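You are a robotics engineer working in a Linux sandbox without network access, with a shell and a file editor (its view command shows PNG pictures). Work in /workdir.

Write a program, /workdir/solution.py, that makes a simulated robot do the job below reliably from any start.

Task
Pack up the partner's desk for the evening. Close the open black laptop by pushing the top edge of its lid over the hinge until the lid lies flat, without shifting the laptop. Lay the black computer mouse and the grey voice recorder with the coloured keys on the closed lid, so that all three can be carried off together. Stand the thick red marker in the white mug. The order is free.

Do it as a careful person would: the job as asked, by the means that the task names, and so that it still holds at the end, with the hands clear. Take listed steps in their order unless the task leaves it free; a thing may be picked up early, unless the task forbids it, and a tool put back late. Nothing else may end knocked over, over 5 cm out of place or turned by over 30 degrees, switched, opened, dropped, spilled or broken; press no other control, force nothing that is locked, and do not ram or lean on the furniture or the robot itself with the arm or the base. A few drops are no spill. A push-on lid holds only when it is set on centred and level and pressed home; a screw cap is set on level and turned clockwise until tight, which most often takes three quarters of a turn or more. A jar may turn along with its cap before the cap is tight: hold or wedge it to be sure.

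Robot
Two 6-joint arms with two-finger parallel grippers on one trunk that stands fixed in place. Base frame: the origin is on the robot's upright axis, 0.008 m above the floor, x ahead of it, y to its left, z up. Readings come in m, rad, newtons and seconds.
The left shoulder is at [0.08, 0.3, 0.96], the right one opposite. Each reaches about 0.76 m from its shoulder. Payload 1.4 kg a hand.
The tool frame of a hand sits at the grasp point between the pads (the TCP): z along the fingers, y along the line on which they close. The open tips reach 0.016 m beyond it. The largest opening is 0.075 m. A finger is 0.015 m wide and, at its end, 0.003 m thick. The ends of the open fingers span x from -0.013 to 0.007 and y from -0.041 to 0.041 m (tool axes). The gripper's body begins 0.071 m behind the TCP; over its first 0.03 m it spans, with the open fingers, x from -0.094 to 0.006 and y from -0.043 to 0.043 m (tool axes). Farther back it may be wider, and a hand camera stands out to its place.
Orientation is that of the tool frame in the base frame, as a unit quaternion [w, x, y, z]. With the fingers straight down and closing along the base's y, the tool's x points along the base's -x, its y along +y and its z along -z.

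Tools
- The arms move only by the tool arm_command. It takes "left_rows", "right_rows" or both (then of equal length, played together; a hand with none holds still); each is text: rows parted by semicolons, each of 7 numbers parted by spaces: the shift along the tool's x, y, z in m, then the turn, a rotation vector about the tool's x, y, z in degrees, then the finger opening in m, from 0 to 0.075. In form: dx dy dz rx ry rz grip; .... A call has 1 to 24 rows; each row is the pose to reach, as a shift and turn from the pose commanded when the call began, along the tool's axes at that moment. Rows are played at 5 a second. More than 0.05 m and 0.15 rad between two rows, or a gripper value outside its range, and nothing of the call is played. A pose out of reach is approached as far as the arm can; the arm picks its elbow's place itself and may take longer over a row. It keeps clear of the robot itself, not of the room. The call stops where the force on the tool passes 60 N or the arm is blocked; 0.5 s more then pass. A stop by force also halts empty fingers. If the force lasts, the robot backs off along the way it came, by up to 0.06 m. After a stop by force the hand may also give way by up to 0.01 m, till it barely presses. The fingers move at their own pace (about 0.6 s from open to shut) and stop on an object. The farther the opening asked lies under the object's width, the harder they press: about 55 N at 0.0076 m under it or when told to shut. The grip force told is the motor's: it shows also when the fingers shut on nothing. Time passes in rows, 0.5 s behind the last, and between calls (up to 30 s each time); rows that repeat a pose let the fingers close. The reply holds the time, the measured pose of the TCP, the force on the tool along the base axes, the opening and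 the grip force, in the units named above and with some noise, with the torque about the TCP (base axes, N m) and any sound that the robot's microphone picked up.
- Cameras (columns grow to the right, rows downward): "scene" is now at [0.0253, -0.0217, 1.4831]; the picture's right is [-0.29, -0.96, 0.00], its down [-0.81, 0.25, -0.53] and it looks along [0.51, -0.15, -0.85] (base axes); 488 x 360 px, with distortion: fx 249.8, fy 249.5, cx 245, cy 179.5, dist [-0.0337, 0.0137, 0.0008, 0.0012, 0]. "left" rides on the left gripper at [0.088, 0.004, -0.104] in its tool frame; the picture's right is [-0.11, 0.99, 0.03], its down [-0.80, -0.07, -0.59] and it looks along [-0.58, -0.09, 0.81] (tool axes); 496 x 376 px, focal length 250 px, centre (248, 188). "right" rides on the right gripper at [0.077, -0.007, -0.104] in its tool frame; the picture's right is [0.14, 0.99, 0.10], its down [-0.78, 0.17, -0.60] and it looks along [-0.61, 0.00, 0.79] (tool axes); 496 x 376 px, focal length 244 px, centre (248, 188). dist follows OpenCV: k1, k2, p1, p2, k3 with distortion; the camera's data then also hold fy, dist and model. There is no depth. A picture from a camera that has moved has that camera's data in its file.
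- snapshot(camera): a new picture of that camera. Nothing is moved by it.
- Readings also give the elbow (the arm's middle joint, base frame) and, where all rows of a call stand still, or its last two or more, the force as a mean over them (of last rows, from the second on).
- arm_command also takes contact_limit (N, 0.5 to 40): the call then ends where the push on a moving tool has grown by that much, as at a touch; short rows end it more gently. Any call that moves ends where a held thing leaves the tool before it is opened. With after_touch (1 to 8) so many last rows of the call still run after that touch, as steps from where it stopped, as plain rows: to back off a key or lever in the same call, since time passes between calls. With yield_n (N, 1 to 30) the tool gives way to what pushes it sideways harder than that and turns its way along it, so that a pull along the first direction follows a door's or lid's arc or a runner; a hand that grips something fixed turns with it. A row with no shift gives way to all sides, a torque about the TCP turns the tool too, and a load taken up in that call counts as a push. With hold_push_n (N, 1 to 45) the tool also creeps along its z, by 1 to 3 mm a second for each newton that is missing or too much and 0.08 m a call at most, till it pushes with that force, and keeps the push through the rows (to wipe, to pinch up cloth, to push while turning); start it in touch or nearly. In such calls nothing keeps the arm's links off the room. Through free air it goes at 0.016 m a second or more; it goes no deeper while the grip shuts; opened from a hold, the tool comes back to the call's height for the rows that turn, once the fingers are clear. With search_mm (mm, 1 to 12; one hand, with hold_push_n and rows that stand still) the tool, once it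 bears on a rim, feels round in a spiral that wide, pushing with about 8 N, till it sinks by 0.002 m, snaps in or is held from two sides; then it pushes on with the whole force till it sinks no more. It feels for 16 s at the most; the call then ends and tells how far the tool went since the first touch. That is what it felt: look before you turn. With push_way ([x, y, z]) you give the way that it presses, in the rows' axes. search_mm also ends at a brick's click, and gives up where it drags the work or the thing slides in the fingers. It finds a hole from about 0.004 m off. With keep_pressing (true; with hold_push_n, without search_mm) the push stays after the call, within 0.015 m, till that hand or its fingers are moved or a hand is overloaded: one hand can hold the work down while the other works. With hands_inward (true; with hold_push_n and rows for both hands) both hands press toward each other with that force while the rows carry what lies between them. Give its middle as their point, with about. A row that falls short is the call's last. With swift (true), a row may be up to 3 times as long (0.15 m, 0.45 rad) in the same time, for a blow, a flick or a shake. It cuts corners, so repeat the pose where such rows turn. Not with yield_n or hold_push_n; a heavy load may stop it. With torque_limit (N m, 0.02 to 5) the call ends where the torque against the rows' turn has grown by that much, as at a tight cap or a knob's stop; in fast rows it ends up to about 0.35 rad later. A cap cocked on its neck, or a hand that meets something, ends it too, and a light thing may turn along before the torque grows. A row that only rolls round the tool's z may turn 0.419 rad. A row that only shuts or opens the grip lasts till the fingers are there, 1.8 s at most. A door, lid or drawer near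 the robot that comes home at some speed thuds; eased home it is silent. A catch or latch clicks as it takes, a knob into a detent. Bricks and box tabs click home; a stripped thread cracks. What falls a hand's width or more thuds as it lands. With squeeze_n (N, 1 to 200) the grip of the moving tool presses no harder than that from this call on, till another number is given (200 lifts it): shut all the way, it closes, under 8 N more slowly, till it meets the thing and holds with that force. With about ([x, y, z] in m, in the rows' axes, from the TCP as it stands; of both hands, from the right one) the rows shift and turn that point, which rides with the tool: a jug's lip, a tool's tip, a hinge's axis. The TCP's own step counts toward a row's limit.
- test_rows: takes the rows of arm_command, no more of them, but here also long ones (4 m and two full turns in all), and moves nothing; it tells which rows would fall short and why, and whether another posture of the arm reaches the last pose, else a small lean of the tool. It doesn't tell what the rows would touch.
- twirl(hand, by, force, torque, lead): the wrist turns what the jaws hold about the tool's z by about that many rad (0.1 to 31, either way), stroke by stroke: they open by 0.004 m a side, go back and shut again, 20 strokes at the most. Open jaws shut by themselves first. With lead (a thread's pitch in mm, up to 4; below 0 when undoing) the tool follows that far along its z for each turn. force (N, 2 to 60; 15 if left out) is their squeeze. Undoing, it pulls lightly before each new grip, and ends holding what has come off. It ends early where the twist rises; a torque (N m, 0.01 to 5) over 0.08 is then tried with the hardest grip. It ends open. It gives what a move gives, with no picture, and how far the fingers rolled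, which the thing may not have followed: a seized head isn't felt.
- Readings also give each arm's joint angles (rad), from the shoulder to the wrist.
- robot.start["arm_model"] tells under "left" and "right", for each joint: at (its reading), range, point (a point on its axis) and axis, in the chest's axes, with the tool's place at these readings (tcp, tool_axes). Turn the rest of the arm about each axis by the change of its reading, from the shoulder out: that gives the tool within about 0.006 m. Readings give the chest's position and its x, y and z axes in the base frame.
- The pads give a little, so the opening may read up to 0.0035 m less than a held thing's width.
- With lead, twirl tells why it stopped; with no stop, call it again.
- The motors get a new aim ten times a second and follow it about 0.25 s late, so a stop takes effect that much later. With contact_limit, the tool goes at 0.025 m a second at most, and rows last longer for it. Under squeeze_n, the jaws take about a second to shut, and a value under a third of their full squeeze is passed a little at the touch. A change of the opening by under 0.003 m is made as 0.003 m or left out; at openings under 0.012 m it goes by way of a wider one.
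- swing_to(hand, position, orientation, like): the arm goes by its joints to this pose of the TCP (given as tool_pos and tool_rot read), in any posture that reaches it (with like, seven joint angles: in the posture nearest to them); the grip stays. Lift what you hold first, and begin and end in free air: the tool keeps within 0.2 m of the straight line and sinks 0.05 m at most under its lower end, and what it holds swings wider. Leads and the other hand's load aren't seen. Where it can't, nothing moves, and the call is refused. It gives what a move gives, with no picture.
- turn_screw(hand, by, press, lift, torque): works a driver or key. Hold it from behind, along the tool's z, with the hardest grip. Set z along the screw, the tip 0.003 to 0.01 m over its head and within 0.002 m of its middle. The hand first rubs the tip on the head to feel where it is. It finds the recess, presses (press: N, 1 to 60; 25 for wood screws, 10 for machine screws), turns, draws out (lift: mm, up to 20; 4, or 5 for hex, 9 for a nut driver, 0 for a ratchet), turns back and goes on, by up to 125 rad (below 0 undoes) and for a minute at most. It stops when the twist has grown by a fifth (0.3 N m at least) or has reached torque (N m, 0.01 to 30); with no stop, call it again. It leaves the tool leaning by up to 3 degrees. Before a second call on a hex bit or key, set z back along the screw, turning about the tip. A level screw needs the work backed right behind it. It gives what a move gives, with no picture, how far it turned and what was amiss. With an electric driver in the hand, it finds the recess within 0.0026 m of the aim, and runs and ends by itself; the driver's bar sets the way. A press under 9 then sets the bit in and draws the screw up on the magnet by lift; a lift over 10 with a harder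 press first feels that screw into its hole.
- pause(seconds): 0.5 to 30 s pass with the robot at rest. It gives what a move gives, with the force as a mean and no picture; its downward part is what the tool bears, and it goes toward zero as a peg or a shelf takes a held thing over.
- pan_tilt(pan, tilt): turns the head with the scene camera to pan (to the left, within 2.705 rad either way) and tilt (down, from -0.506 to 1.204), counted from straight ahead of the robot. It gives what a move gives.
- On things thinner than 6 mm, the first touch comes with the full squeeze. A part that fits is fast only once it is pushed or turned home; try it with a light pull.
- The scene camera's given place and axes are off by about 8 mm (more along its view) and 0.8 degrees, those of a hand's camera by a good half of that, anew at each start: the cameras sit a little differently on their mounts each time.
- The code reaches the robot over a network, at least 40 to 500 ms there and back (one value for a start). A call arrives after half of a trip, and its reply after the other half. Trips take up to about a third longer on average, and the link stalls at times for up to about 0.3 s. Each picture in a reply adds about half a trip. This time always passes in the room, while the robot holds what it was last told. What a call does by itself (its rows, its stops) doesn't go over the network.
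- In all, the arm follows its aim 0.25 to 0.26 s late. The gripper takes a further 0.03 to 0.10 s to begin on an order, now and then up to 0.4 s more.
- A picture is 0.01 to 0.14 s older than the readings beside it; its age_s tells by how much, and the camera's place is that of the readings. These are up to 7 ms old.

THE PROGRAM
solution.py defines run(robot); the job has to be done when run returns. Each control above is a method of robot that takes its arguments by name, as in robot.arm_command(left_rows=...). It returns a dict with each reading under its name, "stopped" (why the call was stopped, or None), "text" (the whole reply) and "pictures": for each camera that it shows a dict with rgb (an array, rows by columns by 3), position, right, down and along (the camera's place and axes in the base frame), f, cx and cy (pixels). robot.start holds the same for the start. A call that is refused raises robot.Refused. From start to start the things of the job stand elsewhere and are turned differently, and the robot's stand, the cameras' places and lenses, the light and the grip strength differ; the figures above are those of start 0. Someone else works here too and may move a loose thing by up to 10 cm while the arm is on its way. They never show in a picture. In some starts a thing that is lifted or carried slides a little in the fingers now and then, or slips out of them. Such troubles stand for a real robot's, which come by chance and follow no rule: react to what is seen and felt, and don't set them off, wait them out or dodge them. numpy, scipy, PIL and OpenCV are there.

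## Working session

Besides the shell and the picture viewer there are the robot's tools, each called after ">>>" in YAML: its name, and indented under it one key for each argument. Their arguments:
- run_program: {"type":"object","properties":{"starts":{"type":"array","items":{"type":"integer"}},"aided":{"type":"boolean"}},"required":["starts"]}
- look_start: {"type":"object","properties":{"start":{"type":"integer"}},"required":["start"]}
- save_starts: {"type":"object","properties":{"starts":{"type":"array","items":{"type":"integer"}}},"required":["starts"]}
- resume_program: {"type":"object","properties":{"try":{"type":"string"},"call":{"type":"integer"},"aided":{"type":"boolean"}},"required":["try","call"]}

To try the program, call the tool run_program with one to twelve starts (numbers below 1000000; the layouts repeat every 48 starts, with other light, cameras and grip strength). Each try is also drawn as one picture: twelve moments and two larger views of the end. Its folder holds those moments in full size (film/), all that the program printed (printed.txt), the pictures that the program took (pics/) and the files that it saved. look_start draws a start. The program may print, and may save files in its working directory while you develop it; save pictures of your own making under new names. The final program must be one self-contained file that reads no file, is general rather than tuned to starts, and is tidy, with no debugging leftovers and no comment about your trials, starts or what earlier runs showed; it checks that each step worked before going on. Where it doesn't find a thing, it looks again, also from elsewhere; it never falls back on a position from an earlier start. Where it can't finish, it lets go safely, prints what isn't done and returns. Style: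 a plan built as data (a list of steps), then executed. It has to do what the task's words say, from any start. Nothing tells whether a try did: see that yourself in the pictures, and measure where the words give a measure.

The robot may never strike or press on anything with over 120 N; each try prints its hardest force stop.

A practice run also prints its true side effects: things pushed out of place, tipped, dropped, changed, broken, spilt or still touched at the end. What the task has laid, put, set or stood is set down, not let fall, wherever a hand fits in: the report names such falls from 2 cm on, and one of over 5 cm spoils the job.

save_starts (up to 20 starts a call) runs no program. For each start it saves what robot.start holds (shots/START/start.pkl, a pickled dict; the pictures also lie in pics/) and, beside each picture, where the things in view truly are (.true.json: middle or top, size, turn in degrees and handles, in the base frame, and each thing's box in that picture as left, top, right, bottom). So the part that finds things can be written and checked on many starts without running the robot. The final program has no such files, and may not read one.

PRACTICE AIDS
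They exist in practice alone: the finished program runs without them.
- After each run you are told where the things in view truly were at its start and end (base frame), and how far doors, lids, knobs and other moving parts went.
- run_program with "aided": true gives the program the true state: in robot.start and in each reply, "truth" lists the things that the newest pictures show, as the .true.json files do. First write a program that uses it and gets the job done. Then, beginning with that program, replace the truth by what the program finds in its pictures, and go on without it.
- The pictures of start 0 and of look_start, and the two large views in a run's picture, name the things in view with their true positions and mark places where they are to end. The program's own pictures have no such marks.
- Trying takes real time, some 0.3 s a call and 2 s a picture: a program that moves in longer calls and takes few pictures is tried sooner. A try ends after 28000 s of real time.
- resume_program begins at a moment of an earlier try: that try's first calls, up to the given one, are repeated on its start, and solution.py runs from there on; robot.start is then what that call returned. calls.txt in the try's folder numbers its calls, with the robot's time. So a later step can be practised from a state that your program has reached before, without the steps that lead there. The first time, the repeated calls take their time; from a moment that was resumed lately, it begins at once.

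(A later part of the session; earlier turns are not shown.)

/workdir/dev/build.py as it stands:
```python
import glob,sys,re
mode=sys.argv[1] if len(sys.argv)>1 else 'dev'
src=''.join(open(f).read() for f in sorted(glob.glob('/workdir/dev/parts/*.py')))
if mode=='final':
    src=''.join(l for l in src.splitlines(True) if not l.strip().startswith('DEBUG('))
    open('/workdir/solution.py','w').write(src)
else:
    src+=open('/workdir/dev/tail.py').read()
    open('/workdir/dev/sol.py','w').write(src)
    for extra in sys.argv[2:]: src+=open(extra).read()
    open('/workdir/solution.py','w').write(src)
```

>>> run_program:
  starts: [1008,1010,1012,1013,1015,1016,1020,1027,1039,1040,1041,1046]

```text
start 1008: the program ran to its end; ended at 423 s after 319 calls; force stops 0; side effects: none; picture: runs/054_start1008/film.png
truly, at the start (base frame, m): partner laptop lid middle [0.522, -0.344, 0.879], turned to 105.0 degrees (shut 0.0, open 105.0); computer mouse middle [0.7, 0.03, 0.761], turned 54.0 degrees; partner laptop middle [0.535, -0.191, 0.749], turned 175.0 degrees; voice recorder middle [0.553, 0.064, 0.753], turned -77.0 degrees; marker middle [0.496, 0.194, 0.751], turned 28.0 degrees; mug middle [0.648, 0.178, 0.79], turned 171.0 degrees; voice recorder play key middle [0.506, 0.053, 0.766], slid to -0.0 (shut 0.0, open 0.002); voice recorder stop key middle [0.527, 0.059, 0.766], slid to -0.0 (shut 0.0, open 0.002); voice recorder record key middle [0.549, 0.064, 0.766], slid to -0.0 (shut 0.0, open 0.002); partner laptop print key middle [0.383, -0.223, 0.755], slid to -0.0 (shut 0.0, open 0.002); mobile phone middle [0.54, -0.866, 0.747], turned -90.0 degrees
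truly, at the end (base frame, m): partner laptop lid middle [0.535, -0.19, 0.763], turned to -0.0 degrees (shut 0.0, open 105.0); computer mouse middle [0.561, -0.19, 0.785], turned 180.0 degrees; partner laptop middle [0.535, -0.191, 0.749], turned 176.0 degrees; voice recorder middle [0.43, -0.179, 0.776], turned -2.0 degrees; marker middle [0.672, 0.184, 0.812], turned 53.0 degrees; mug middle [0.651, 0.177, 0.79], turned 172.0 degrees; voice recorder play key middle [0.428, -0.227, 0.789], slid to -0.0 (shut 0.0, open 0.002); voice recorder stop key middle [0.429, -0.205, 0.789], slid to -0.0 (shut 0.0, open 0.002); voice recorder record key middle [0.43, -0.183, 0.789], slid to -0.0 (shut 0.0, open 0.002)
truly, parts that move: partner laptop lid turns from 0 (shut) to 105 (open) degrees: 105 at the start, -0 to 105 on the way, -0 at the end; voice recorder play key slides from 0 (shut) to 2 (open) mm: -0 at the start, -0 to -0 on the way, -0 at the end; voice recorder stop key slides from 0 (shut) to 2 (open) mm: -0 at the start, -0 to -0 on the way, -0 at the end; voice recorder record key slides from 0 (shut) to 2 (open) mm: -0 at the start, -0 to -0 on the way, -0 at the end; partner laptop print key slides from 0 (shut) to 2 (open) mm: -0 at the start, -0 to -0 on the way, -0 at the end; partner laptop power key slides from 0 (shut) to 2 (open) mm: -0 at the start, -0 to -0 on the way, -0 at the end
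Setback: the recorder is no longer where it was seen
The desk is packed up.

start 1010: the program ran to its end; ended at 460 s after 350 calls; force stops 0; side effects: none; picture: runs/054_start1010/film.png
truly, at the start (base frame, m): partner laptop lid middle [0.515, -0.251, 0.894], turned to 104.7 degrees (shut 0.0, open 105.0); computer mouse middle [0.642, 0.13, 0.775], turned -171.0 degrees; partner laptop middle [0.664, -0.223, 0.764], turned 101.0 degrees; voice recorder middle [0.464, 0.117, 0.767], turned 85.0 degrees; marker middle [0.509, 0.232, 0.765], turned -73.0 degrees; mug middle [0.605, 0.26, 0.804], turned 138.0 degrees; voice recorder record key middle [0.468, 0.117, 0.78], slid to -0.0 (shut 0.0, open 0.002); voice recorder stop key middle [0.49, 0.115, 0.78], slid to -0.0 (shut 0.0, open 0.002); voice recorder play key middle [0.512, 0.113, 0.78], slid to -0.0 (shut 0.0, open 0.002); partner laptop print key middle [0.594, -0.084, 0.771], slid to -0.0 (shut 0.0, open 0.002)
truly, at the end (base frame, m): partner laptop lid middle [0.665, -0.223, 0.778], turned to -0.0 degrees (shut 0.0, open 105.0); computer mouse middle [0.649, -0.143, 0.8], turned 103.0 degrees; partner laptop middle [0.664, -0.223, 0.764], turned 101.0 degrees; voice recorder middle [0.673, -0.272, 0.792], turned 101.0 degrees; marker middle [0.636, 0.24, 0.831], turned -3.0 degrees; mug middle [0.605, 0.26, 0.804], turned 138.0 degrees
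truly, parts that move: partner laptop lid turns from 0 (shut) to 105 (open) degrees: 104.7 at the start, -0 to 104.7 on the way, -0 at the end; voice recorder record key slides from 0 (shut) to 2 (open) mm: -0 at the start, -0 to -0 on the way, -0 at the end; voice recorder stop key slides from 0 (shut) to 2 (open) mm: -0 at the start, -0 to -0 on the way, -0 at the end; voice recorder play key slides from 0 (shut) to 2 (open) mm: -0 at the start, -0 to -0 on the way, -0 at the end; partner laptop print key slides from 0 (shut) to 2 (open) mm: -0 at the start, -0 to -0 on the way, -0 at the end
The desk is packed up.

start 1012: the program ran to its end; ended at 474 s after 298 calls; force stops 0; side effects: none; picture: runs/054_start1012/film.png
truly, at the start (base frame, m): partner laptop lid middle [0.682, -0.181, 0.898], turned to 101.5 degrees (shut 0.0, open 105.0); computer mouse middle [0.642, 0.173, 0.776], turned 101.0 degrees; partner laptop middle [0.536, -0.175, 0.766], turned -92.0 degrees; voice recorder middle [0.458, 0.126, 0.769], turned 97.0 degrees; marker middle [0.517, 0.249, 0.767], turned -71.0 degrees; mug middle [0.624, 0.305, 0.806], turned 178.0 degrees; partner laptop print key middle [0.574, -0.326, 0.772], slid to -0.0 (shut 0.0, open 0.002); voice recorder record key middle [0.462, 0.127, 0.782], slid to -0.0 (shut 0.0, open 0.002); voice recorder stop key middle [0.483, 0.13, 0.782], slid to -0.0 (shut 0.0, open 0.002); voice recorder play key middle [0.505, 0.132, 0.782], slid to -0.0 (shut 0.0, open 0.002); partner laptop power key middle [0.628, -0.328, 0.772], slid to -0.0 (shut 0.0, open 0.002)
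truly, at the end (base frame, m): partner laptop lid middle [0.535, -0.175, 0.78], turned to -0.0 degrees (shut 0.0, open 105.0); computer mouse middle [0.534, -0.267, 0.8], turned 92.0 degrees; partner laptop middle [0.536, -0.175, 0.766], turned -92.0 degrees; voice recorder middle [0.533, -0.146, 0.794], turned 61.0 degrees; marker middle [0.649, 0.312, 0.828], turned 62.0 degrees; mug middle [0.624, 0.305, 0.806], turned 178.0 degrees; voice recorder record key middle [0.536, -0.148, 0.806], slid to -0.0 (shut 0.0, open 0.002)
truly, parts that move: partner laptop lid turns from 0 (shut) to 105 (open) degrees: 101.5 at the start, -0 to 101.9 on the way, -0 at the end; partner laptop print key slides from 0 (shut) to 2 (open) mm: -0 at the start, -0 to -0 on the way, -0 at the end; voice recorder record key slides from 0 (shut) to 2 (open) mm: -0 at the start, -0 to -0 on the way, -0 at the end; voice recorder stop key slides from 0 (shut) to 2 (open) mm: -0 at the start, -0 to -0 on the way, -0 at the end; voice recorder play key slides from 0 (shut) to 2 (open) mm: -0 at the start, -0 to -0 on the way, -0 at the end; partner laptop power key slides from 0 (shut) to 2 (open) mm: -0 at the start, -0 to -0 on the way, -0 at the end
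Setback: the right arm did not get to where it was sent
The desk is packed up.

start 1013: the program ran to its end; ended at 940 s after 553 calls; force stops 0; side effects: partner laptop tipped; partner laptop on the floor; partner laptop was pushed out of place; partner laptop was dropped, not set down; picture: runs/054_start1013/film.png
truly, at the start (base frame, m): partner laptop lid middle [0.597, -0.277, 0.893], turned to 102.3 degrees (shut 0.0, open 105.0); computer mouse middle [0.67, 0.046, 0.771], turned 107.0 degrees; partner laptop middle [0.457, -0.231, 0.761], turned -108.0 degrees; voice recorder middle [0.478, 0.068, 0.765], turned 14.0 degrees; marker middle [0.557, 0.281, 0.763], turned 158.0 degrees; mug middle [0.667, 0.185, 0.801], turned -84.0 degrees; partner laptop print key middle [0.452, -0.387, 0.768], slid to -0.0 (shut 0.0, open 0.002); voice recorder record key middle [0.479, 0.065, 0.778], slid to -0.0 (shut 0.0, open 0.002); voice recorder stop key middle [0.484, 0.043, 0.778], slid to -0.0 (shut 0.0, open 0.002); voice recorder play key middle [0.49, 0.022, 0.778], slid to -0.0 (shut 0.0, open 0.002)
truly, at the end (base frame, m): partner laptop lid middle [0.769, -0.232, 0.007], turned to -0.0 degrees (shut 0.0, open 105.0); computer mouse middle [0.378, -0.303, 0.771], turned 59.0 degrees; partner laptop middle [0.769, -0.232, 0.021], turned -60.0 degrees; voice recorder middle [0.434, -0.192, 0.765], turned 60.0 degrees; marker middle [0.681, 0.195, 0.823], turned 160.0 degrees; mug middle [0.674, 0.183, 0.801], turned -85.0 degrees; voice recorder play key middle [0.476, -0.216, 0.778], slid to -0.0 (shut 0.0, open 0.002)
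truly, parts that move: partner laptop lid turns from 0 (shut) to 105 (open) degrees: 102.3 at the start, -0 to 102.3 on the way, -0 at the end; partner laptop print key slides from 0 (shut) to 2 (open) mm: -0 at the start, -0 to -0 on the way, -0 at the end; voice recorder record key slides from 0 (shut) to 2 (open) mm: -0 at the start, -0 to -0 on the way, -0 at the end; voice recorder stop key slides from 0 (shut) to 2 (open) mm: -0 at the start, -0 to -0 on the way, -0 at the end; voice recorder play key slides from 0 (shut) to 2 (open) mm: -0 at the start, -0 to -0 on the way, -0 at the end
Setback: the fingers slipped off the lid
Setback: the laptop is not to be seen
Setback: the laptop is not to be seen
Setback: the laptop is not to be seen
Setback: the laptop is not to be seen
Setback: the laptop is not to be seen
Setback: the laptop is not to be seen
Setback: the laptop is not to be seen
Setback: the laptop is not to be seen
Not done: keep the laptop from shifting

start 1015: the program ran to its end; ended at 313 s after 263 calls; force stops 0; side effects: none; picture: runs/054_start1015/film.png
truly, at the start (base frame, m): partner laptop lid middle [0.476, -0.271, 0.885], turned to 105.0 degrees (shut 0.0, open 105.0); computer mouse middle [0.591, 0.054, 0.767], turned -90.0 degrees; partner laptop middle [0.49, -0.119, 0.755], turned 175.0 degrees; voice recorder middle [0.408, 0.135, 0.758], turned 91.0 degrees; marker middle [0.416, 0.276, 0.756], turned 173.0 degrees; mug middle [0.549, 0.222, 0.795], turned 63.0 degrees; voice recorder record key middle [0.412, 0.135, 0.771], slid to -0.0 (shut 0.0, open 0.002); voice recorder stop key middle [0.434, 0.135, 0.771], slid to -0.0 (shut 0.0, open 0.002); voice recorder play key middle [0.456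, 0.135, 0.771], slid to -0.0 (shut 0.0, open 0.002); partner laptop power key middle [0.332, -0.202, 0.762], slid to -0.0 (shut 0.0, open 0.002); partner laptop print key middle [0.337, -0.149, 0.762], slid to -0.0 (shut 0.0, open 0.002); summons sheet middle [0.777, 0.434, 0.748], its own corners [[0.626, 0.535, 0.748], [0.632, 0.325, 0.748], [0.928, 0.333, 0.748], [0.923, 0.543, 0.747]], 100% lying open
truly, at the end (base frame, m): partner laptop lid middle [0.49, -0.118, 0.769], turned to -0.0 degrees (shut 0.0, open 105.0); computer mouse middle [0.543, -0.138, 0.792], turned -120.0 degrees; partner laptop middle [0.49, -0.119, 0.755], turned 175.0 degrees; voice recorder middle [0.388, -0.124, 0.783], turned -6.0 degrees; marker middle [0.546, 0.199, 0.823], turned 31.0 degrees; mug middle [0.549, 0.222, 0.795], turned 63.0 degrees; voice recorder play key middle [0.382, -0.172, 0.796], slid to -0.0 (shut 0.0, open 0.002); voice recorder stop key middle [0.385, -0.15, 0.796], slid to -0.0 (shut 0.0, open 0.002); voice recorder record key middle [0.387, -0.128, 0.796], slid to -0.0 (shut 0.0, open 0.002)
truly, parts that move: partner laptop lid turns from 0 (shut) to 105 (open) degrees: 105 at the start, -0 to 105 on the way, -0 at the end; voice recorder record key slides from 0 (shut) to 2 (open) mm: -0 at the start, -0 to -0 on the way, -0 at the end; voice recorder stop key slides from 0 (shut) to 2 (open) mm: -0 at the start, -0 to -0 on the way, -0 at the end; voice recorder play key slides from 0 (shut) to 2 (open) mm: -0 at the start, -0 to -0 on the way, -0 at the end; partner laptop power key slides from 0 (shut) to 2 (open) mm: -0 at the start, -0 to -0 on the way, -0 at the end; partner laptop print key slides from 0 (shut) to 2 (open) mm: -0 at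 the start, -0 to -0 on the way, -0 at the end
Setback: stopped in row 6 (left hand): the held thing left the tool; the commanded pose is now the measured one
The desk is packed up.

start 1016: the program ran to its end; ended at 520 s after 327 calls; force stops 0; side effects: none; picture: runs/054_start1016/film.png
truly, at the start (base frame, m): partner laptop lid middle [0.741, -0.101, 0.897], turned to 105.0 degrees (shut 0.0, open 105.0); computer mouse middle [0.625, 0.131, 0.78], turned 71.0 degrees; partner laptop middle [0.589, -0.122, 0.767], turned -82.0 degrees; voice recorder middle [0.452, 0.141, 0.77], turned -100.0 degrees; marker middle [0.422, 0.315, 0.768], turned -117.0 degrees; mug middle [0.593, 0.291, 0.807], turned 78.0 degrees; voice recorder play key middle [0.405, 0.15, 0.783], slid to -0.0 (shut 0.0, open 0.002); voice recorder stop key middle [0.426, 0.146, 0.783], slid to -0.0 (shut 0.0, open 0.002); voice recorder record key middle [0.448, 0.142, 0.783], slid to -0.0 (shut 0.0, open 0.002); partner laptop print key middle [0.654, -0.264, 0.774], slid to -0.0 (shut 0.0, open 0.002); partner laptop power key middle [0.706, -0.256, 0.774], slid to -0.0 (shut 0.0, open 0.002); summons sheet middle [0.765, 0.515, 0.76], its own corners [[0.599, 0.591, 0.76], [0.638, 0.384, 0.76], [0.93, 0.44, 0.76], [0.891, 0.646, 0.76]], 100% lying open
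truly, at the end (base frame, m): partner laptop lid middle [0.588, -0.122, 0.781], turned to -0.0 degrees (shut 0.0, open 105.0); computer mouse middle [0.602, -0.147, 0.804], turned -99.0 degrees; partner laptop middle [0.589, -0.122, 0.767], turned -82.0 degrees; voice recorder middle [0.58, -0.021, 0.795], turned -81.0 degrees; marker middle [0.599, 0.263, 0.829], turned 100.0 degrees; mug middle [0.6, 0.291, 0.807], turned 78.0 degrees
truly, parts that move: partner laptop lid turns from 0 (shut) to 105 (open) degrees: 105 at the start, -0 to 105.1 on the way, -0 at the end; voice recorder play key slides from 0 (shut) to 2 (open) mm: -0 at the start, -0 to -0 on the way, -0 at the end; voice recorder stop key slides from 0 (shut) to 2 (open) mm: -0 at the start, -0 to -0 on the way, -0 at the end; voice recorder record key slides from 0 (shut) to 2 (open) mm: -0 at the start, -0 to -0 on the way, -0 at the end; partner laptop print key slides from 0 (shut) to 2 (open) mm: -0 at the start, -0 to -0 on the way, -0 at the end; partner laptop power key slides from 0 (shut) to 2 (open) mm: -0 at the start, -0 to -0 on the way, -0 at the end
The desk is packed up.

start 1020: the program ran to its end; ended at 375 s after 277 calls; force stops 0; side effects: none; picture: runs/054_start1020/film.png
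truly, at the start (base frame, m): partner laptop lid middle [0.563, -0.264, 0.897], turned to 105.0 degrees (shut 0.0, open 105.0); computer mouse middle [0.611, 0.129, 0.777], turned -12.0 degrees; partner laptop middle [0.544, -0.112, 0.767], turned -173.0 degrees; voice recorder middle [0.472, 0.114, 0.77], turned 34.0 degrees; marker middle [0.425, 0.328, 0.768], turned 86.0 degrees; mug middle [0.589, 0.285, 0.807], turned 20.0 degrees; partner laptop power key middle [0.408, -0.227, 0.773], slid to -0.0 (shut 0.0, open 0.002); voice recorder record key middle [0.475, 0.111, 0.783], slid to -0.0 (shut 0.0, open 0.002); voice recorder stop key middle [0.487, 0.092, 0.783], slid to -0.0 (shut 0.0, open 0.002); partner laptop print key middle [0.401, -0.174, 0.773], slid to -0.0 (shut 0.0, open 0.002); voice recorder play key middle [0.499, 0.074, 0.783], slid to -0.0 (shut 0.0, open 0.002); summons sheet middle [0.744, 0.496, 0.759], its own corners [[0.577, 0.568, 0.76], [0.621, 0.362, 0.76], [0.911, 0.425, 0.76], [0.867, 0.63, 0.759]], 100% lying open
truly, at the end (base frame, m): partner laptop lid middle [0.544, -0.111, 0.781], turned to -0.0 degrees (shut 0.0, open 105.0); computer mouse middle [0.564, -0.089, 0.801], turned 68.0 degrees; partner laptop middle [0.544, -0.112, 0.767], turned -173.0 degrees; voice recorder middle [0.446, -0.125, 0.795], turned 9.0 degrees; marker middle [0.587, 0.282, 0.829], turned 20.0 degrees; mug middle [0.594, 0.285, 0.807], turned 20.0 degrees; voice recorder play key middle [0.453, -0.172, 0.807], slid to -0.0 (shut 0.0, open 0.002); voice recorder stop key middle [0.45, -0.151, 0.807], slid to -0.0 (shut 0.0, open 0.002); voice recorder record key middle [0.446, -0.129, 0.807], slid to -0.0 (shut 0.0, open 0.002)
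truly, parts that move: partner laptop lid turns from 0 (shut) to 105 (open) degrees: 105 at the start, -0 to 105 on the way, -0 at the end; partner laptop power key slides from 0 (shut) to 2 (open) mm: -0 at the start, -0 to -0 on the way, -0 at the end; voice recorder record key slides from 0 (shut) to 2 (open) mm: -0 at the start, -0 to -0 on the way, -0 at the end; voice recorder stop key slides from 0 (shut) to 2 (open) mm: -0 at the start, -0 to -0 on the way, -0 at the end; partner laptop print key slides from 0 (shut) to 2 (open) mm: -0 at the start, -0 to -0 on the way, -0 at the end; voice recorder play key slides from 0 (shut) to 2 (open) mm: -0 at the start, -0 to -0 on the way, -0 at the end
The desk is packed up.

start 1027: the program ran to its end; ended at 567 s after 362 calls; force stops 0; side effects: none; picture: runs/054_start1027/film.png
truly, at the start (base frame, m): partner laptop lid middle [0.498, -0.405, 0.887], turned to 103.9 degrees (shut 0.0, open 105.0); computer mouse middle [0.757, -0.02, 0.768], turned -4.0 degrees; partner laptop middle [0.642, -0.361, 0.756], turned 107.0 degrees; voice recorder middle [0.564, -0.034, 0.759], turned 70.0 degrees; marker middle [0.539, 0.241, 0.757], turned 68.0 degrees; mug middle [0.647, 0.152, 0.796], turned -17.0 degrees; voice recorder record key middle [0.567, -0.035, 0.772], slid to -0.0 (shut 0.0, open 0.002); voice recorder stop key middle [0.588, -0.043, 0.772], slid to -0.0 (shut 0.0, open 0.002); voice recorder play key middle [0.609, -0.05, 0.772], slid to -0.0 (shut 0.0, open 0.002)
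truly, at the end (base frame, m): partner laptop lid middle [0.643, -0.36, 0.77], turned to -0.0 degrees (shut 0.0, open 105.0); computer mouse middle [0.635, -0.425, 0.793], turned -75.0 degrees; partner laptop middle [0.642, -0.361, 0.756], turned 107.0 degrees; voice recorder middle [0.595, -0.289, 0.784], turned 104.0 degrees; marker middle [0.648, 0.151, 0.823], turned -25.0 degrees; mug middle [0.647, 0.152, 0.796], turned -17.0 degrees; voice recorder record key middle [0.599, -0.288, 0.797], slid to -0.0 (shut 0.0, open 0.002)
truly, parts that move: partner laptop lid turns from 0 (shut) to 105 (open) degrees: 103.9 at the start, -0 to 104 on the way, -0 at the end; voice recorder record key slides from 0 (shut) to 2 (open) mm: -0 at the start, -0 to 0.3 on the way, -0 at the end; voice recorder stop key slides from 0 (shut) to 2 (open) mm: -0 at the start, -0 to -0 on the way, -0 at the end; voice recorder play key slides from 0 (shut) to 2 (open) mm: -0 at the start, -0 to -0 on the way, -0 at the end; partner laptop print key slides from 0 (shut) to 2 (open) mm: -0 at the start, -0 to -0 on the way, -0 at the end
Setback: the fingers did not close on the sides of the recorder
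The desk is packed up.

start 1039: the program ran to its end; ended at 604 s after 423 calls; force stops 0; side effects: partner mouse on the floor; partner mouse was dropped, not set down; picture: runs/054_start1039/film.png
truly, at the start (base frame, m): partner laptop lid middle [0.71, -0.181, 0.893], turned to 100.6 degrees (shut 0.0, open 105.0); computer mouse middle [0.618, 0.207, 0.773], turned -44.0 degrees; partner laptop middle [0.707, -0.037, 0.761], turned -179.0 degrees; voice recorder middle [0.423, 0.105, 0.764], turned -37.0 degrees; marker middle [0.377, 0.328, 0.762], turned 76.0 degrees; mug middle [0.45, 0.247, 0.801], turned -153.0 degrees; voice recorder record key middle [0.42, 0.102, 0.777], slid to -0.0 (shut 0.0, open 0.002); voice recorder stop key middle [0.407, 0.084, 0.777], slid to -0.0 (shut 0.0, open 0.002); voice recorder play key middle [0.394, 0.067, 0.777], slid to -0.0 (shut 0.0, open 0.002); partner laptop print key middle [0.559, -0.084, 0.768], slid to -0.0 (shut 0.0, open 0.002); summons sheet middle [0.461, 0.604, 0.754], its own corners [[0.284, 0.561, 0.754], [0.441, 0.423, 0.754], [0.637, 0.646, 0.754], [0.48, 0.784, 0.754]], 100% lying open; court diary middle [0.693, 0.462, 0.793], turned -48.0 degrees; paper stack middle [0.719, 0.479, 0.767], turned -48.0 degrees
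truly, at the end (base frame, m): partner laptop lid middle [0.707, -0.037, 0.775], turned to -0.0 degrees (shut 0.0, open 105.0); computer mouse middle [0.135, -1.135, 0.023], turned 115.0 degrees; partner laptop middle [0.707, -0.038, 0.761], turned -179.0 degrees; voice recorder middle [0.625, 0.013, 0.789], turned -90.0 degrees; marker middle [0.48, 0.261, 0.823], turned 68.0 degrees; mug middle [0.459, 0.244, 0.801], turned -151.0 degrees; summons sheet middle [0.461, 0.604, 0.754], its own corners [[0.284, 0.561, 0.754], [0.441, 0.423, 0.754], [0.637, 0.646, 0.754], [0.48, 0.784, 0.754]], 100% lying open
truly, parts that move: partner laptop lid turns from 0 (shut) to 105 (open) degrees: 100.6 at the start, 0 to 100.6 on the way, -0 at the end; voice recorder record key slides from 0 (shut) to 2 (open) mm: -0 at the start, -0 to -0 on the way, -0 at the end; voice recorder stop key slides from 0 (shut) to 2 (open) mm: -0 at the start, -0 to -0 on the way, -0 at the end; voice recorder play key slides from 0 (shut) to 2 (open) mm: -0 at the start, -0 to -0 on the way, -0 at the end; partner laptop print key slides from 0 (shut) to 2 (open) mm: -0 at the start, -0 to -0 on the way, -0 at the end
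Setback: the right arm did not get to where it was sent
Setback: the mouse is no longer where it was seen
Setback: the right arm did not get to where it was sent
Setback: the mouse is no longer where it was seen
Setback: the fingers did not close on the sides of the mouse
Setback: the mouse is not to be seen
Setback: the mouse is not to be seen
Setback: the mouse is no longer where it was seen
Not done: lay the mouse on the lid

start 1040: the program ran to its end; ended at 452 s after 418 calls; force stops 0; side effects: none; picture: runs/054_start1040/film.png
truly, at the start (base frame, m): partner laptop lid middle [0.592, -0.272, 0.88], turned to 103.9 degrees (shut 0.0, open 105.0); computer mouse middle [0.571, 0.053, 0.761], turned -48.0 degrees; partner laptop middle [0.442, -0.279, 0.75], turned -88.0 degrees; voice recorder middle [0.366, -0.021, 0.753], turned 93.0 degrees; marker middle [0.4, 0.294, 0.751], turned 43.0 degrees; mug middle [0.561, 0.211, 0.79], turned 146.0 degrees; partner laptop print key middle [0.491, -0.426, 0.756], slid to -0.0 (shut 0.0, open 0.002); partner laptop power key middle [0.545, -0.424, 0.756], slid to -0.0 (shut 0.0, open 0.002); voice recorder stop key middle [0.392, -0.02, 0.766], slid to -0.0 (shut 0.0, open 0.002); voice recorder record key middle [0.37, -0.021, 0.766], slid to -0.0 (shut 0.0, open 0.002); voice recorder play key middle [0.414, -0.019, 0.766], slid to -0.0 (shut 0.0, open 0.002); summons sheet middle [0.731, 0.425, 0.742], its own corners [[0.57, 0.51, 0.743], [0.597, 0.302, 0.743], [0.891, 0.339, 0.743], [0.865, 0.548, 0.742]], 100% lying open; costs sheet middle [0.782, -0.226, 0.743], its own corners [[0.825, -0.146, 0.742], [0.721, -0.159, 0.742], [0.74, -0.306, 0.742], [0.844, -0.293,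 0.742]], 100% lying open
truly, at the end (base frame, m): partner laptop lid middle [0.441, -0.279, 0.764], turned to -0.0 degrees (shut 0.0, open 105.0); computer mouse middle [0.467, -0.324, 0.785], turned 174.0 degrees; partner laptop middle [0.442, -0.279, 0.75], turned -88.0 degrees; voice recorder middle [0.434, -0.177, 0.778], turned 97.0 degrees; marker middle [0.554, 0.198, 0.818], turned -175.0 degrees; mug middle [0.562, 0.211, 0.79], turned 146.0 degrees; voice recorder record key middle [0.438, -0.176, 0.79], slid to -0.0 (shut 0.0, open 0.002); voice recorder stop key middle [0.46, -0.173, 0.79], slid to -0.0 (shut 0.0, open 0.002)
truly, parts that move: partner laptop lid turns from 0 (shut) to 105 (open) degrees: 103.9 at the start, -0 to 104 on the way, -0 at the end; partner laptop print key slides from 0 (shut) to 2 (open) mm: -0 at the start, -0 to -0 on the way, -0 at the end; partner laptop power key slides from 0 (shut) to 2 (open) mm: -0 at the start, -0 to -0 on the way, -0 at the end; voice recorder stop key slides from 0 (shut) to 2 (open) mm: -0 at the start, -0 to -0 on the way, -0 at the end; voice recorder record key slides from 0 (shut) to 2 (open) mm: -0 at the start, -0 to -0 on the way, -0 at the end; voice recorder play key slides from 0 (shut) to 2 (open) mm: -0 at the start, -0 to -0 on the way, -0 at the end
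Setback: the left arm did not get to where it was sent
Setback: the right arm did not get to where it was sent
The desk is packed up.

start 1041: the program ran to its end; ended at 549 s after 333 calls; force stops 0; side effects: none; picture: runs/054_start1041/film.png
truly, at the start (base frame, m): partner laptop lid middle [0.479, -0.266, 0.889], turned to 105.0 degrees (shut 0.0, open 105.0); computer mouse middle [0.724, 0.098, 0.772], turned 130.0 degrees; partner laptop middle [0.628, -0.235, 0.759], turned 102.0 degrees; voice recorder middle [0.549, 0.128, 0.763], turned -90.0 degrees; marker middle [0.532, 0.271, 0.761], turned -36.0 degrees; mug middle [0.735, 0.224, 0.799], turned -107.0 degrees; voice recorder play key middle [0.501, 0.128, 0.775], slid to -0.0 (shut 0.0, open 0.002); voice recorder stop key middle [0.523, 0.128, 0.775], slid to -0.0 (shut 0.0, open 0.002); voice recorder record key middle [0.545, 0.128, 0.775], slid to -0.0 (shut 0.0, open 0.002); partner laptop print key middle [0.555, -0.097, 0.766], slid to -0.0 (shut 0.0, open 0.002)
truly, at the end (base frame, m): partner laptop lid middle [0.636, -0.229, 0.773], turned to -0.0 degrees (shut 0.0, open 105.0); computer mouse middle [0.633, -0.199, 0.796], turned 101.0 degrees; partner laptop middle [0.635, -0.229, 0.759], turned 100.0 degrees; voice recorder middle [0.657, -0.323, 0.787], turned -77.0 degrees; marker middle [0.747, 0.247, 0.821], turned 56.0 degrees; mug middle [0.736, 0.222, 0.799], turned -105.0 degrees; voice recorder play key middle [0.61, -0.334, 0.8], slid to -0.0 (shut 0.0, open 0.002)
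truly, parts that move: partner laptop lid turns from 0 (shut) to 105 (open) degrees: 105 at the start, -0 to 105 on the way, -0 at the end; voice recorder play key slides from 0 (shut) to 2 (open) mm: -0 at the start, -0 to -0 on the way, -0 at the end; voice recorder stop key slides from 0 (shut) to 2 (open) mm: -0 at the start, -0 to -0 on the way, -0 at the end; voice recorder record key slides from 0 (shut) to 2 (open) mm: -0 at the start, -0 to -0 on the way, -0 at the end; partner laptop print key slides from 0 (shut) to 2 (open) mm: -0 at the start, -0 to -0 on the way, -0 at the end
The desk is packed up.

start 1046: the program ran to its end; ended at 340 s after 257 calls; force stops 0; side effects: none; picture: runs/054_start1046/film.png
truly, at the start (base frame, m): partner laptop lid middle [0.525, -0.26, 0.881], turned to 105.0 degrees (shut 0.0, open 105.0); computer mouse middle [0.598, 0.086, 0.763], turned 102.0 degrees; partner laptop middle [0.512, -0.107, 0.751], turned -175.0 degrees; voice recorder middle [0.439, 0.101, 0.754], turned 110.0 degrees; marker middle [0.393, 0.234, 0.752], turned 52.0 degrees; mug middle [0.522, 0.277, 0.791], turned 147.0 degrees; partner laptop power key middle [0.372, -0.217, 0.758], slid to -0.0 (shut 0.0, open 0.002); voice recorder stop key middle [0.463, 0.11, 0.767], slid to -0.0 (shut 0.0, open 0.002); voice recorder play key middle [0.484, 0.118, 0.767], slid to -0.0 (shut 0.0, open 0.002); voice recorder record key middle [0.443, 0.102, 0.767], slid to -0.0 (shut 0.0, open 0.002); partner laptop print key middle [0.367, -0.163, 0.758], slid to -0.0 (shut 0.0, open 0.002); summons sheet middle [0.71, 0.476, 0.744], its own corners [[0.546, 0.553, 0.744], [0.583, 0.346, 0.744], [0.875, 0.399, 0.744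], [0.838, 0.605, 0.744]], 100% lying open; court diary middle [0.798, 0.21, 0.785], turned -78.0 degrees
truly, at the end (base frame, m): partner laptop lid middle [0.512, -0.106, 0.765], turned to -0.0 degrees (shut 0.0, open 105.0); computer mouse middle [0.419, -0.1, 0.787], turned 3.0 degrees; partner laptop middle [0.512, -0.107, 0.751], turned -175.0 degrees; voice recorder middle [0.535, -0.095, 0.779], turned -174.0 degrees; marker middle [0.531, 0.272, 0.819], turned -26.0 degrees; mug middle [0.522, 0.277, 0.791], turned 147.0 degrees
truly, parts that move: partner laptop lid turns from 0 (shut) to 105 (open) degrees: 105 at the start, -0 to 105.1 on the way, -0 at the end; partner laptop power key slides from 0 (shut) to 2 (open) mm: -0 at the start, -0 to -0 on the way, -0 at the end; voice recorder stop key slides from 0 (shut) to 2 (open) mm: -0 at the start, -0 to -0 on the way, -0 at the end; voice recorder play key slides from 0 (shut) to 2 (open) mm: -0 at the start, -0 to -0 on the way, -0 at the end; voice recorder record key slides from 0 (shut) to 2 (open) mm: -0 at the start, -0 to -0 on the way, -0 at the end; partner laptop print key slides from 0 (shut) to 2 (open) mm: -0 at the start, -0 to -0 on the way, -0 at the end
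Setback: the mouse is no longer where it was seen
The desk is packed up.
```

View /workdir/runs/054_start1013/film.png

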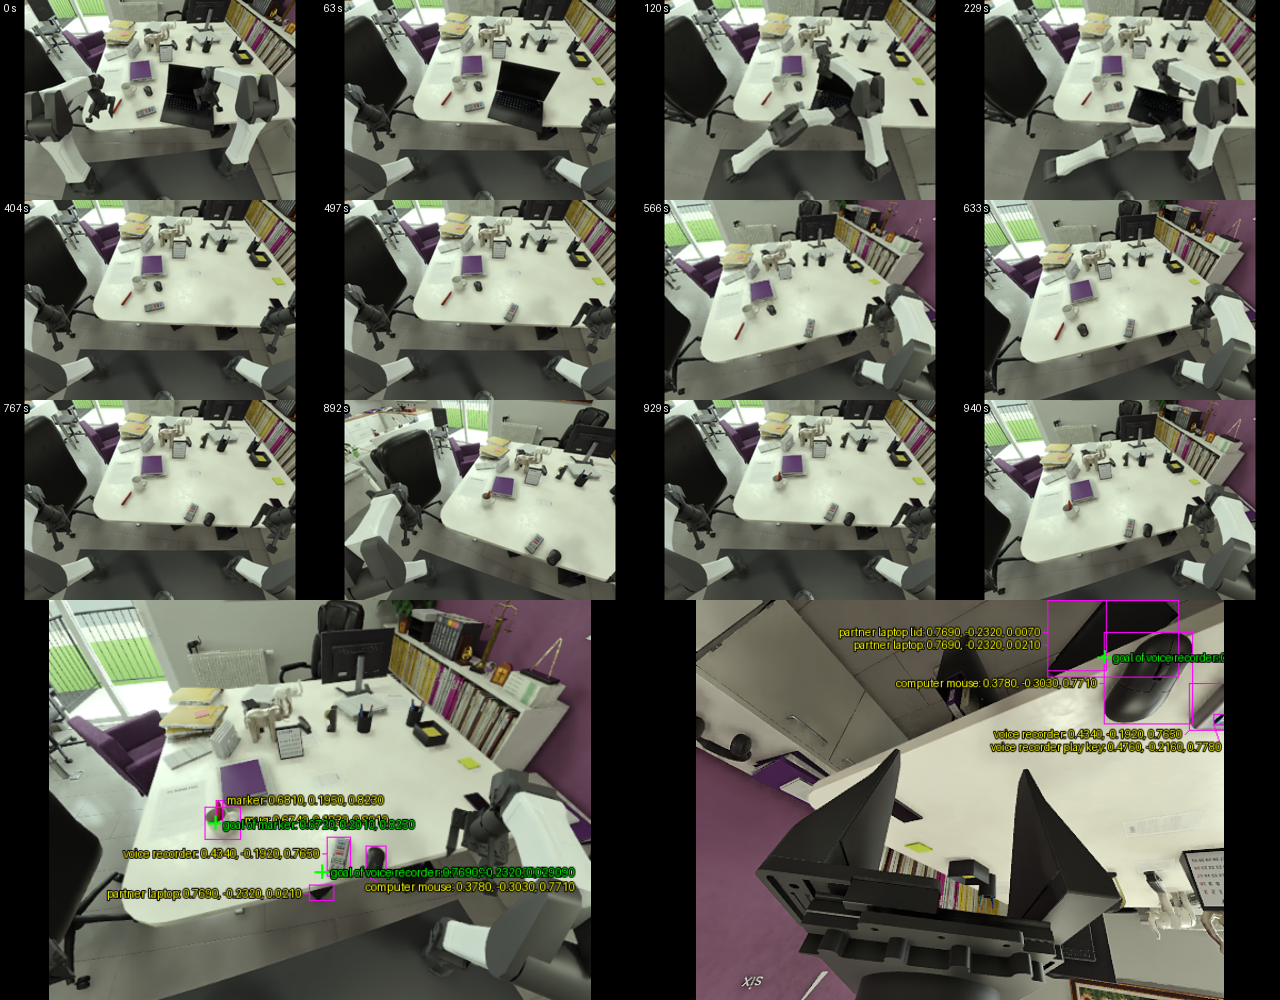

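```bash
cd /workdir/runs/ && cat > /workdir/dev/mont.py <<'E'
import sys,glob
from PIL import Image, ImageDraw
d,lo,n=sys.argv[1],int(sys.argv[2]),int(sys.argv[3])
fs=[f for f in sorted(glob.glob('/workdir/runs/%s/pics/*.png'%d)) if int(f.split('/')[-1][:3])>=lo][:n]
W=Image.new('RGB',(496*3,376*((len(fs)+2)//3)))
for i,f in enumerate(fs):
    m=Image.open(f).convert('RGB'); ImageDraw.Draw(m).text((5,5),f.split('/')[-1],fill=(255,255,0)); W.paste(m,(496*(i%3),376*(i//3)))
W.save(sys.argv[4])
E
for s in 1013 1039; do ls 054_start$s/pics/*.png | xargs -n1 basename | sed 's/.png//;s/_scene/s/;s/_left/l/;s/_right/r/' | tr '\n' ' '; echo; done; python3 ../dev/mont.py 054_start1013 40 6 /tmp/a.png
```

```text
000l 000r 000s 008s 012l 020s 028r 035s 039s 134s 213s 241s 352s 354s 356s 359l 367r 370r 372r 403s 405s 407s 410l 414s 416s 418s 421l 430r 432r 434r 453s 455s 457s 460l 468r 470r 472r 507s 509s 511s 514l 518s 520s 522s 524l 528l 533l 535l 538l 556s 581s 583s 585s 587l 590l 593s 595s 597s 
000l 000r 000s 008s 013l 023s 028s 093s 133s 139r 141r 144r 174s 178l 182l 187l 217s 222r 224r 227r 260s 262s 266r 269s 273r 278r 280r 282r 312s 318r 321r 323r 338s 342l 344l 346l 361s 386s 389r 391s 395r 397r 399r 402r 421s 423s 425s 428l 432r 435s 437s 439s 442l 447r 452s 454s 456s 460r 463s 
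```

View /tmp/a.png

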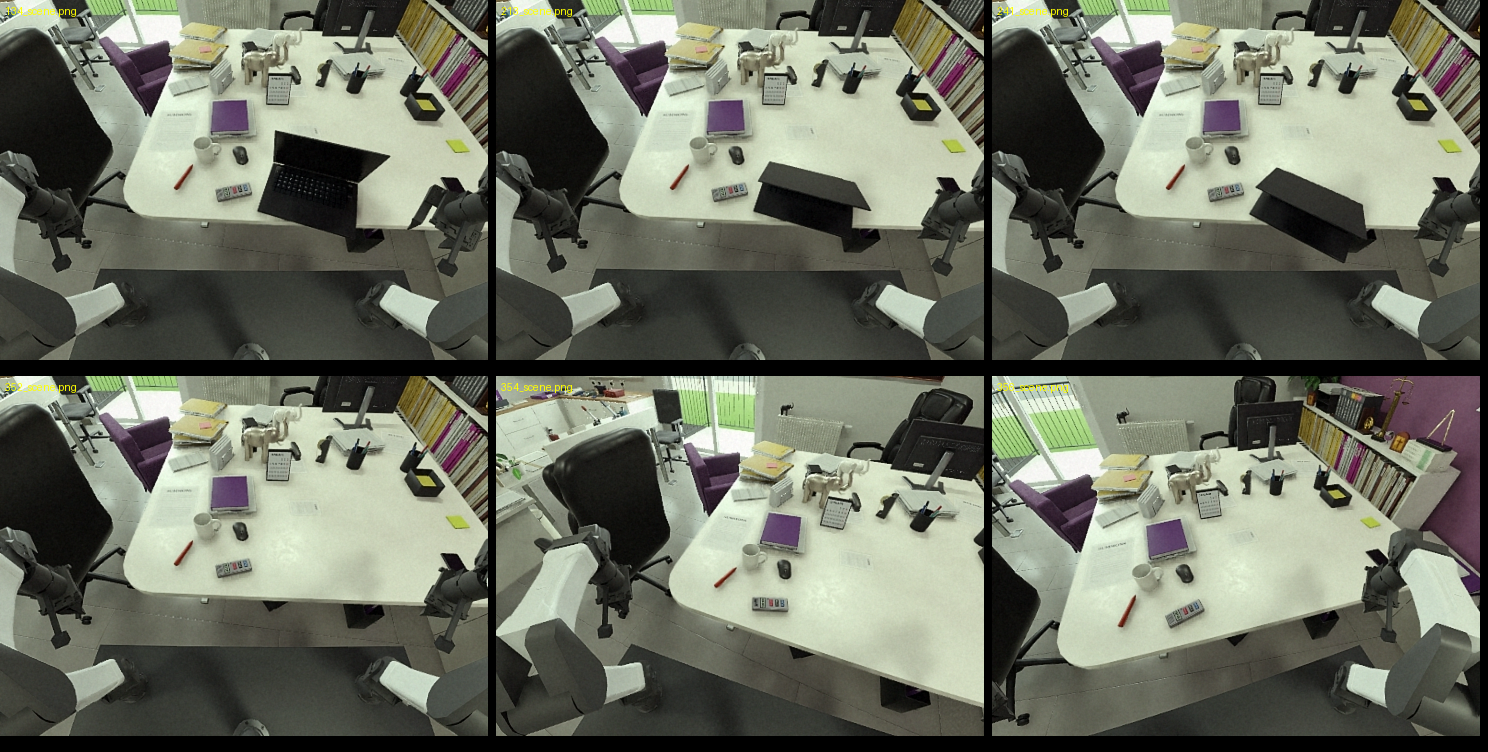

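```bash
cd /workdir/dev && python3 - <<'E'
from PIL import Image, ImageDraw
fs='262_scene 312_scene 323_right 338_scene 346_left 361_scene 391_scene 395_right 397_right 399_right 402_right 421_scene'.split()
W=Image.new('RGB',(496*4,376*3))
for i,f in enumerate(fs):
    m=Image.open('/workdir/runs/054_start1039/pics/%s.png'%f).convert('RGB'); ImageDraw.Draw(m).text((5,5),f,fill=(255,255,0)); W.paste(m,(496*(i%4),376*(i//4)))
W.save('/tmp/b.png')
E
```

```text
(no output)
```

View /tmp/b.png

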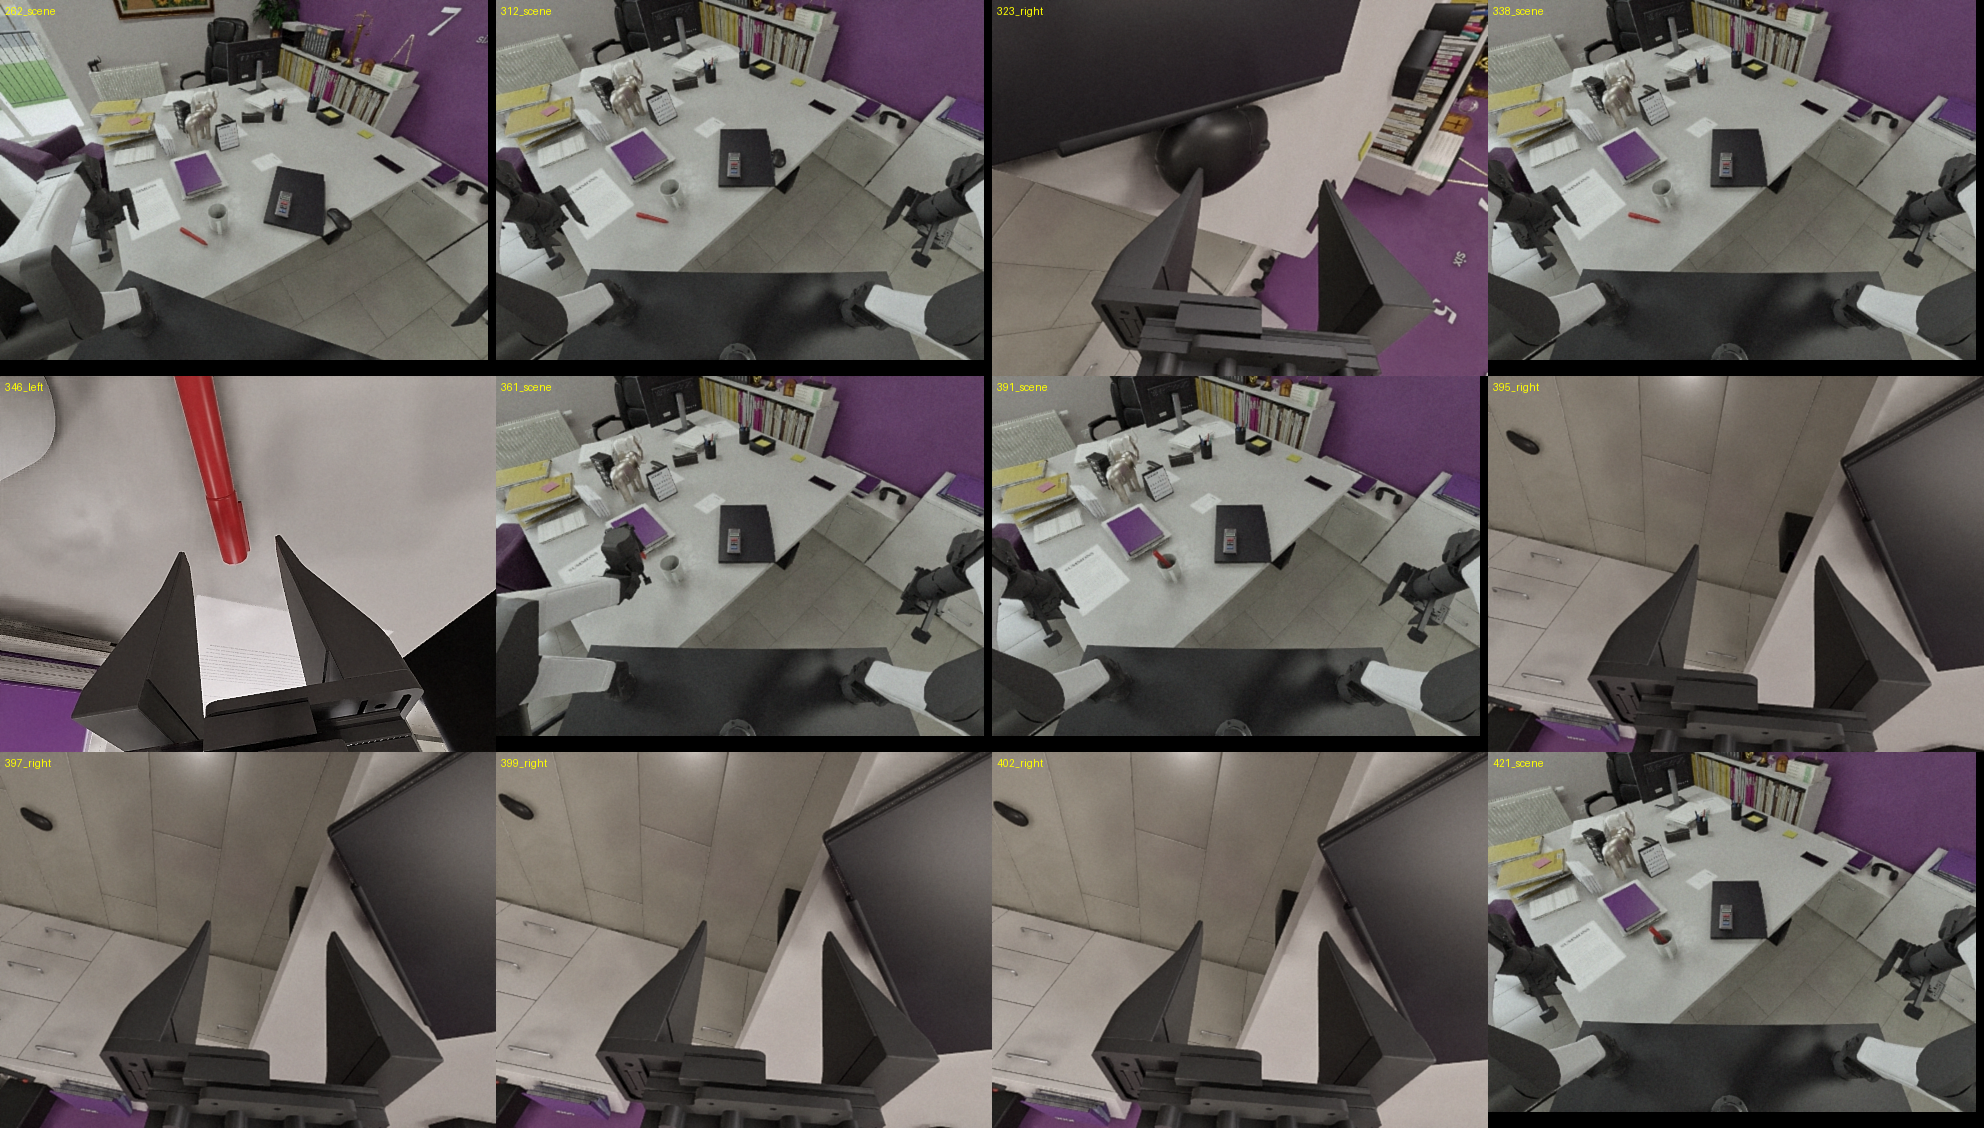

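```bash
cd /workdir/dev && python3 - <<'E'
from PIL import Image, ImageDraw
fs='174_scene 187_left 217_scene 222_right 227_right 260_scene'.split()
W=Image.new('RGB',(496*3,376*2))
for i,f in enumerate(fs):
    m=Image.open('/workdir/runs/054_start1039/pics/%s.png'%f).convert('RGB'); ImageDraw.Draw(m).text((5,5),f,fill=(255,255,0)); W.paste(m,(496*(i%3),376*(i//3)))
W.save('/tmp/b.png')
E
python3 build.py dev
```

```text
(no output)
```

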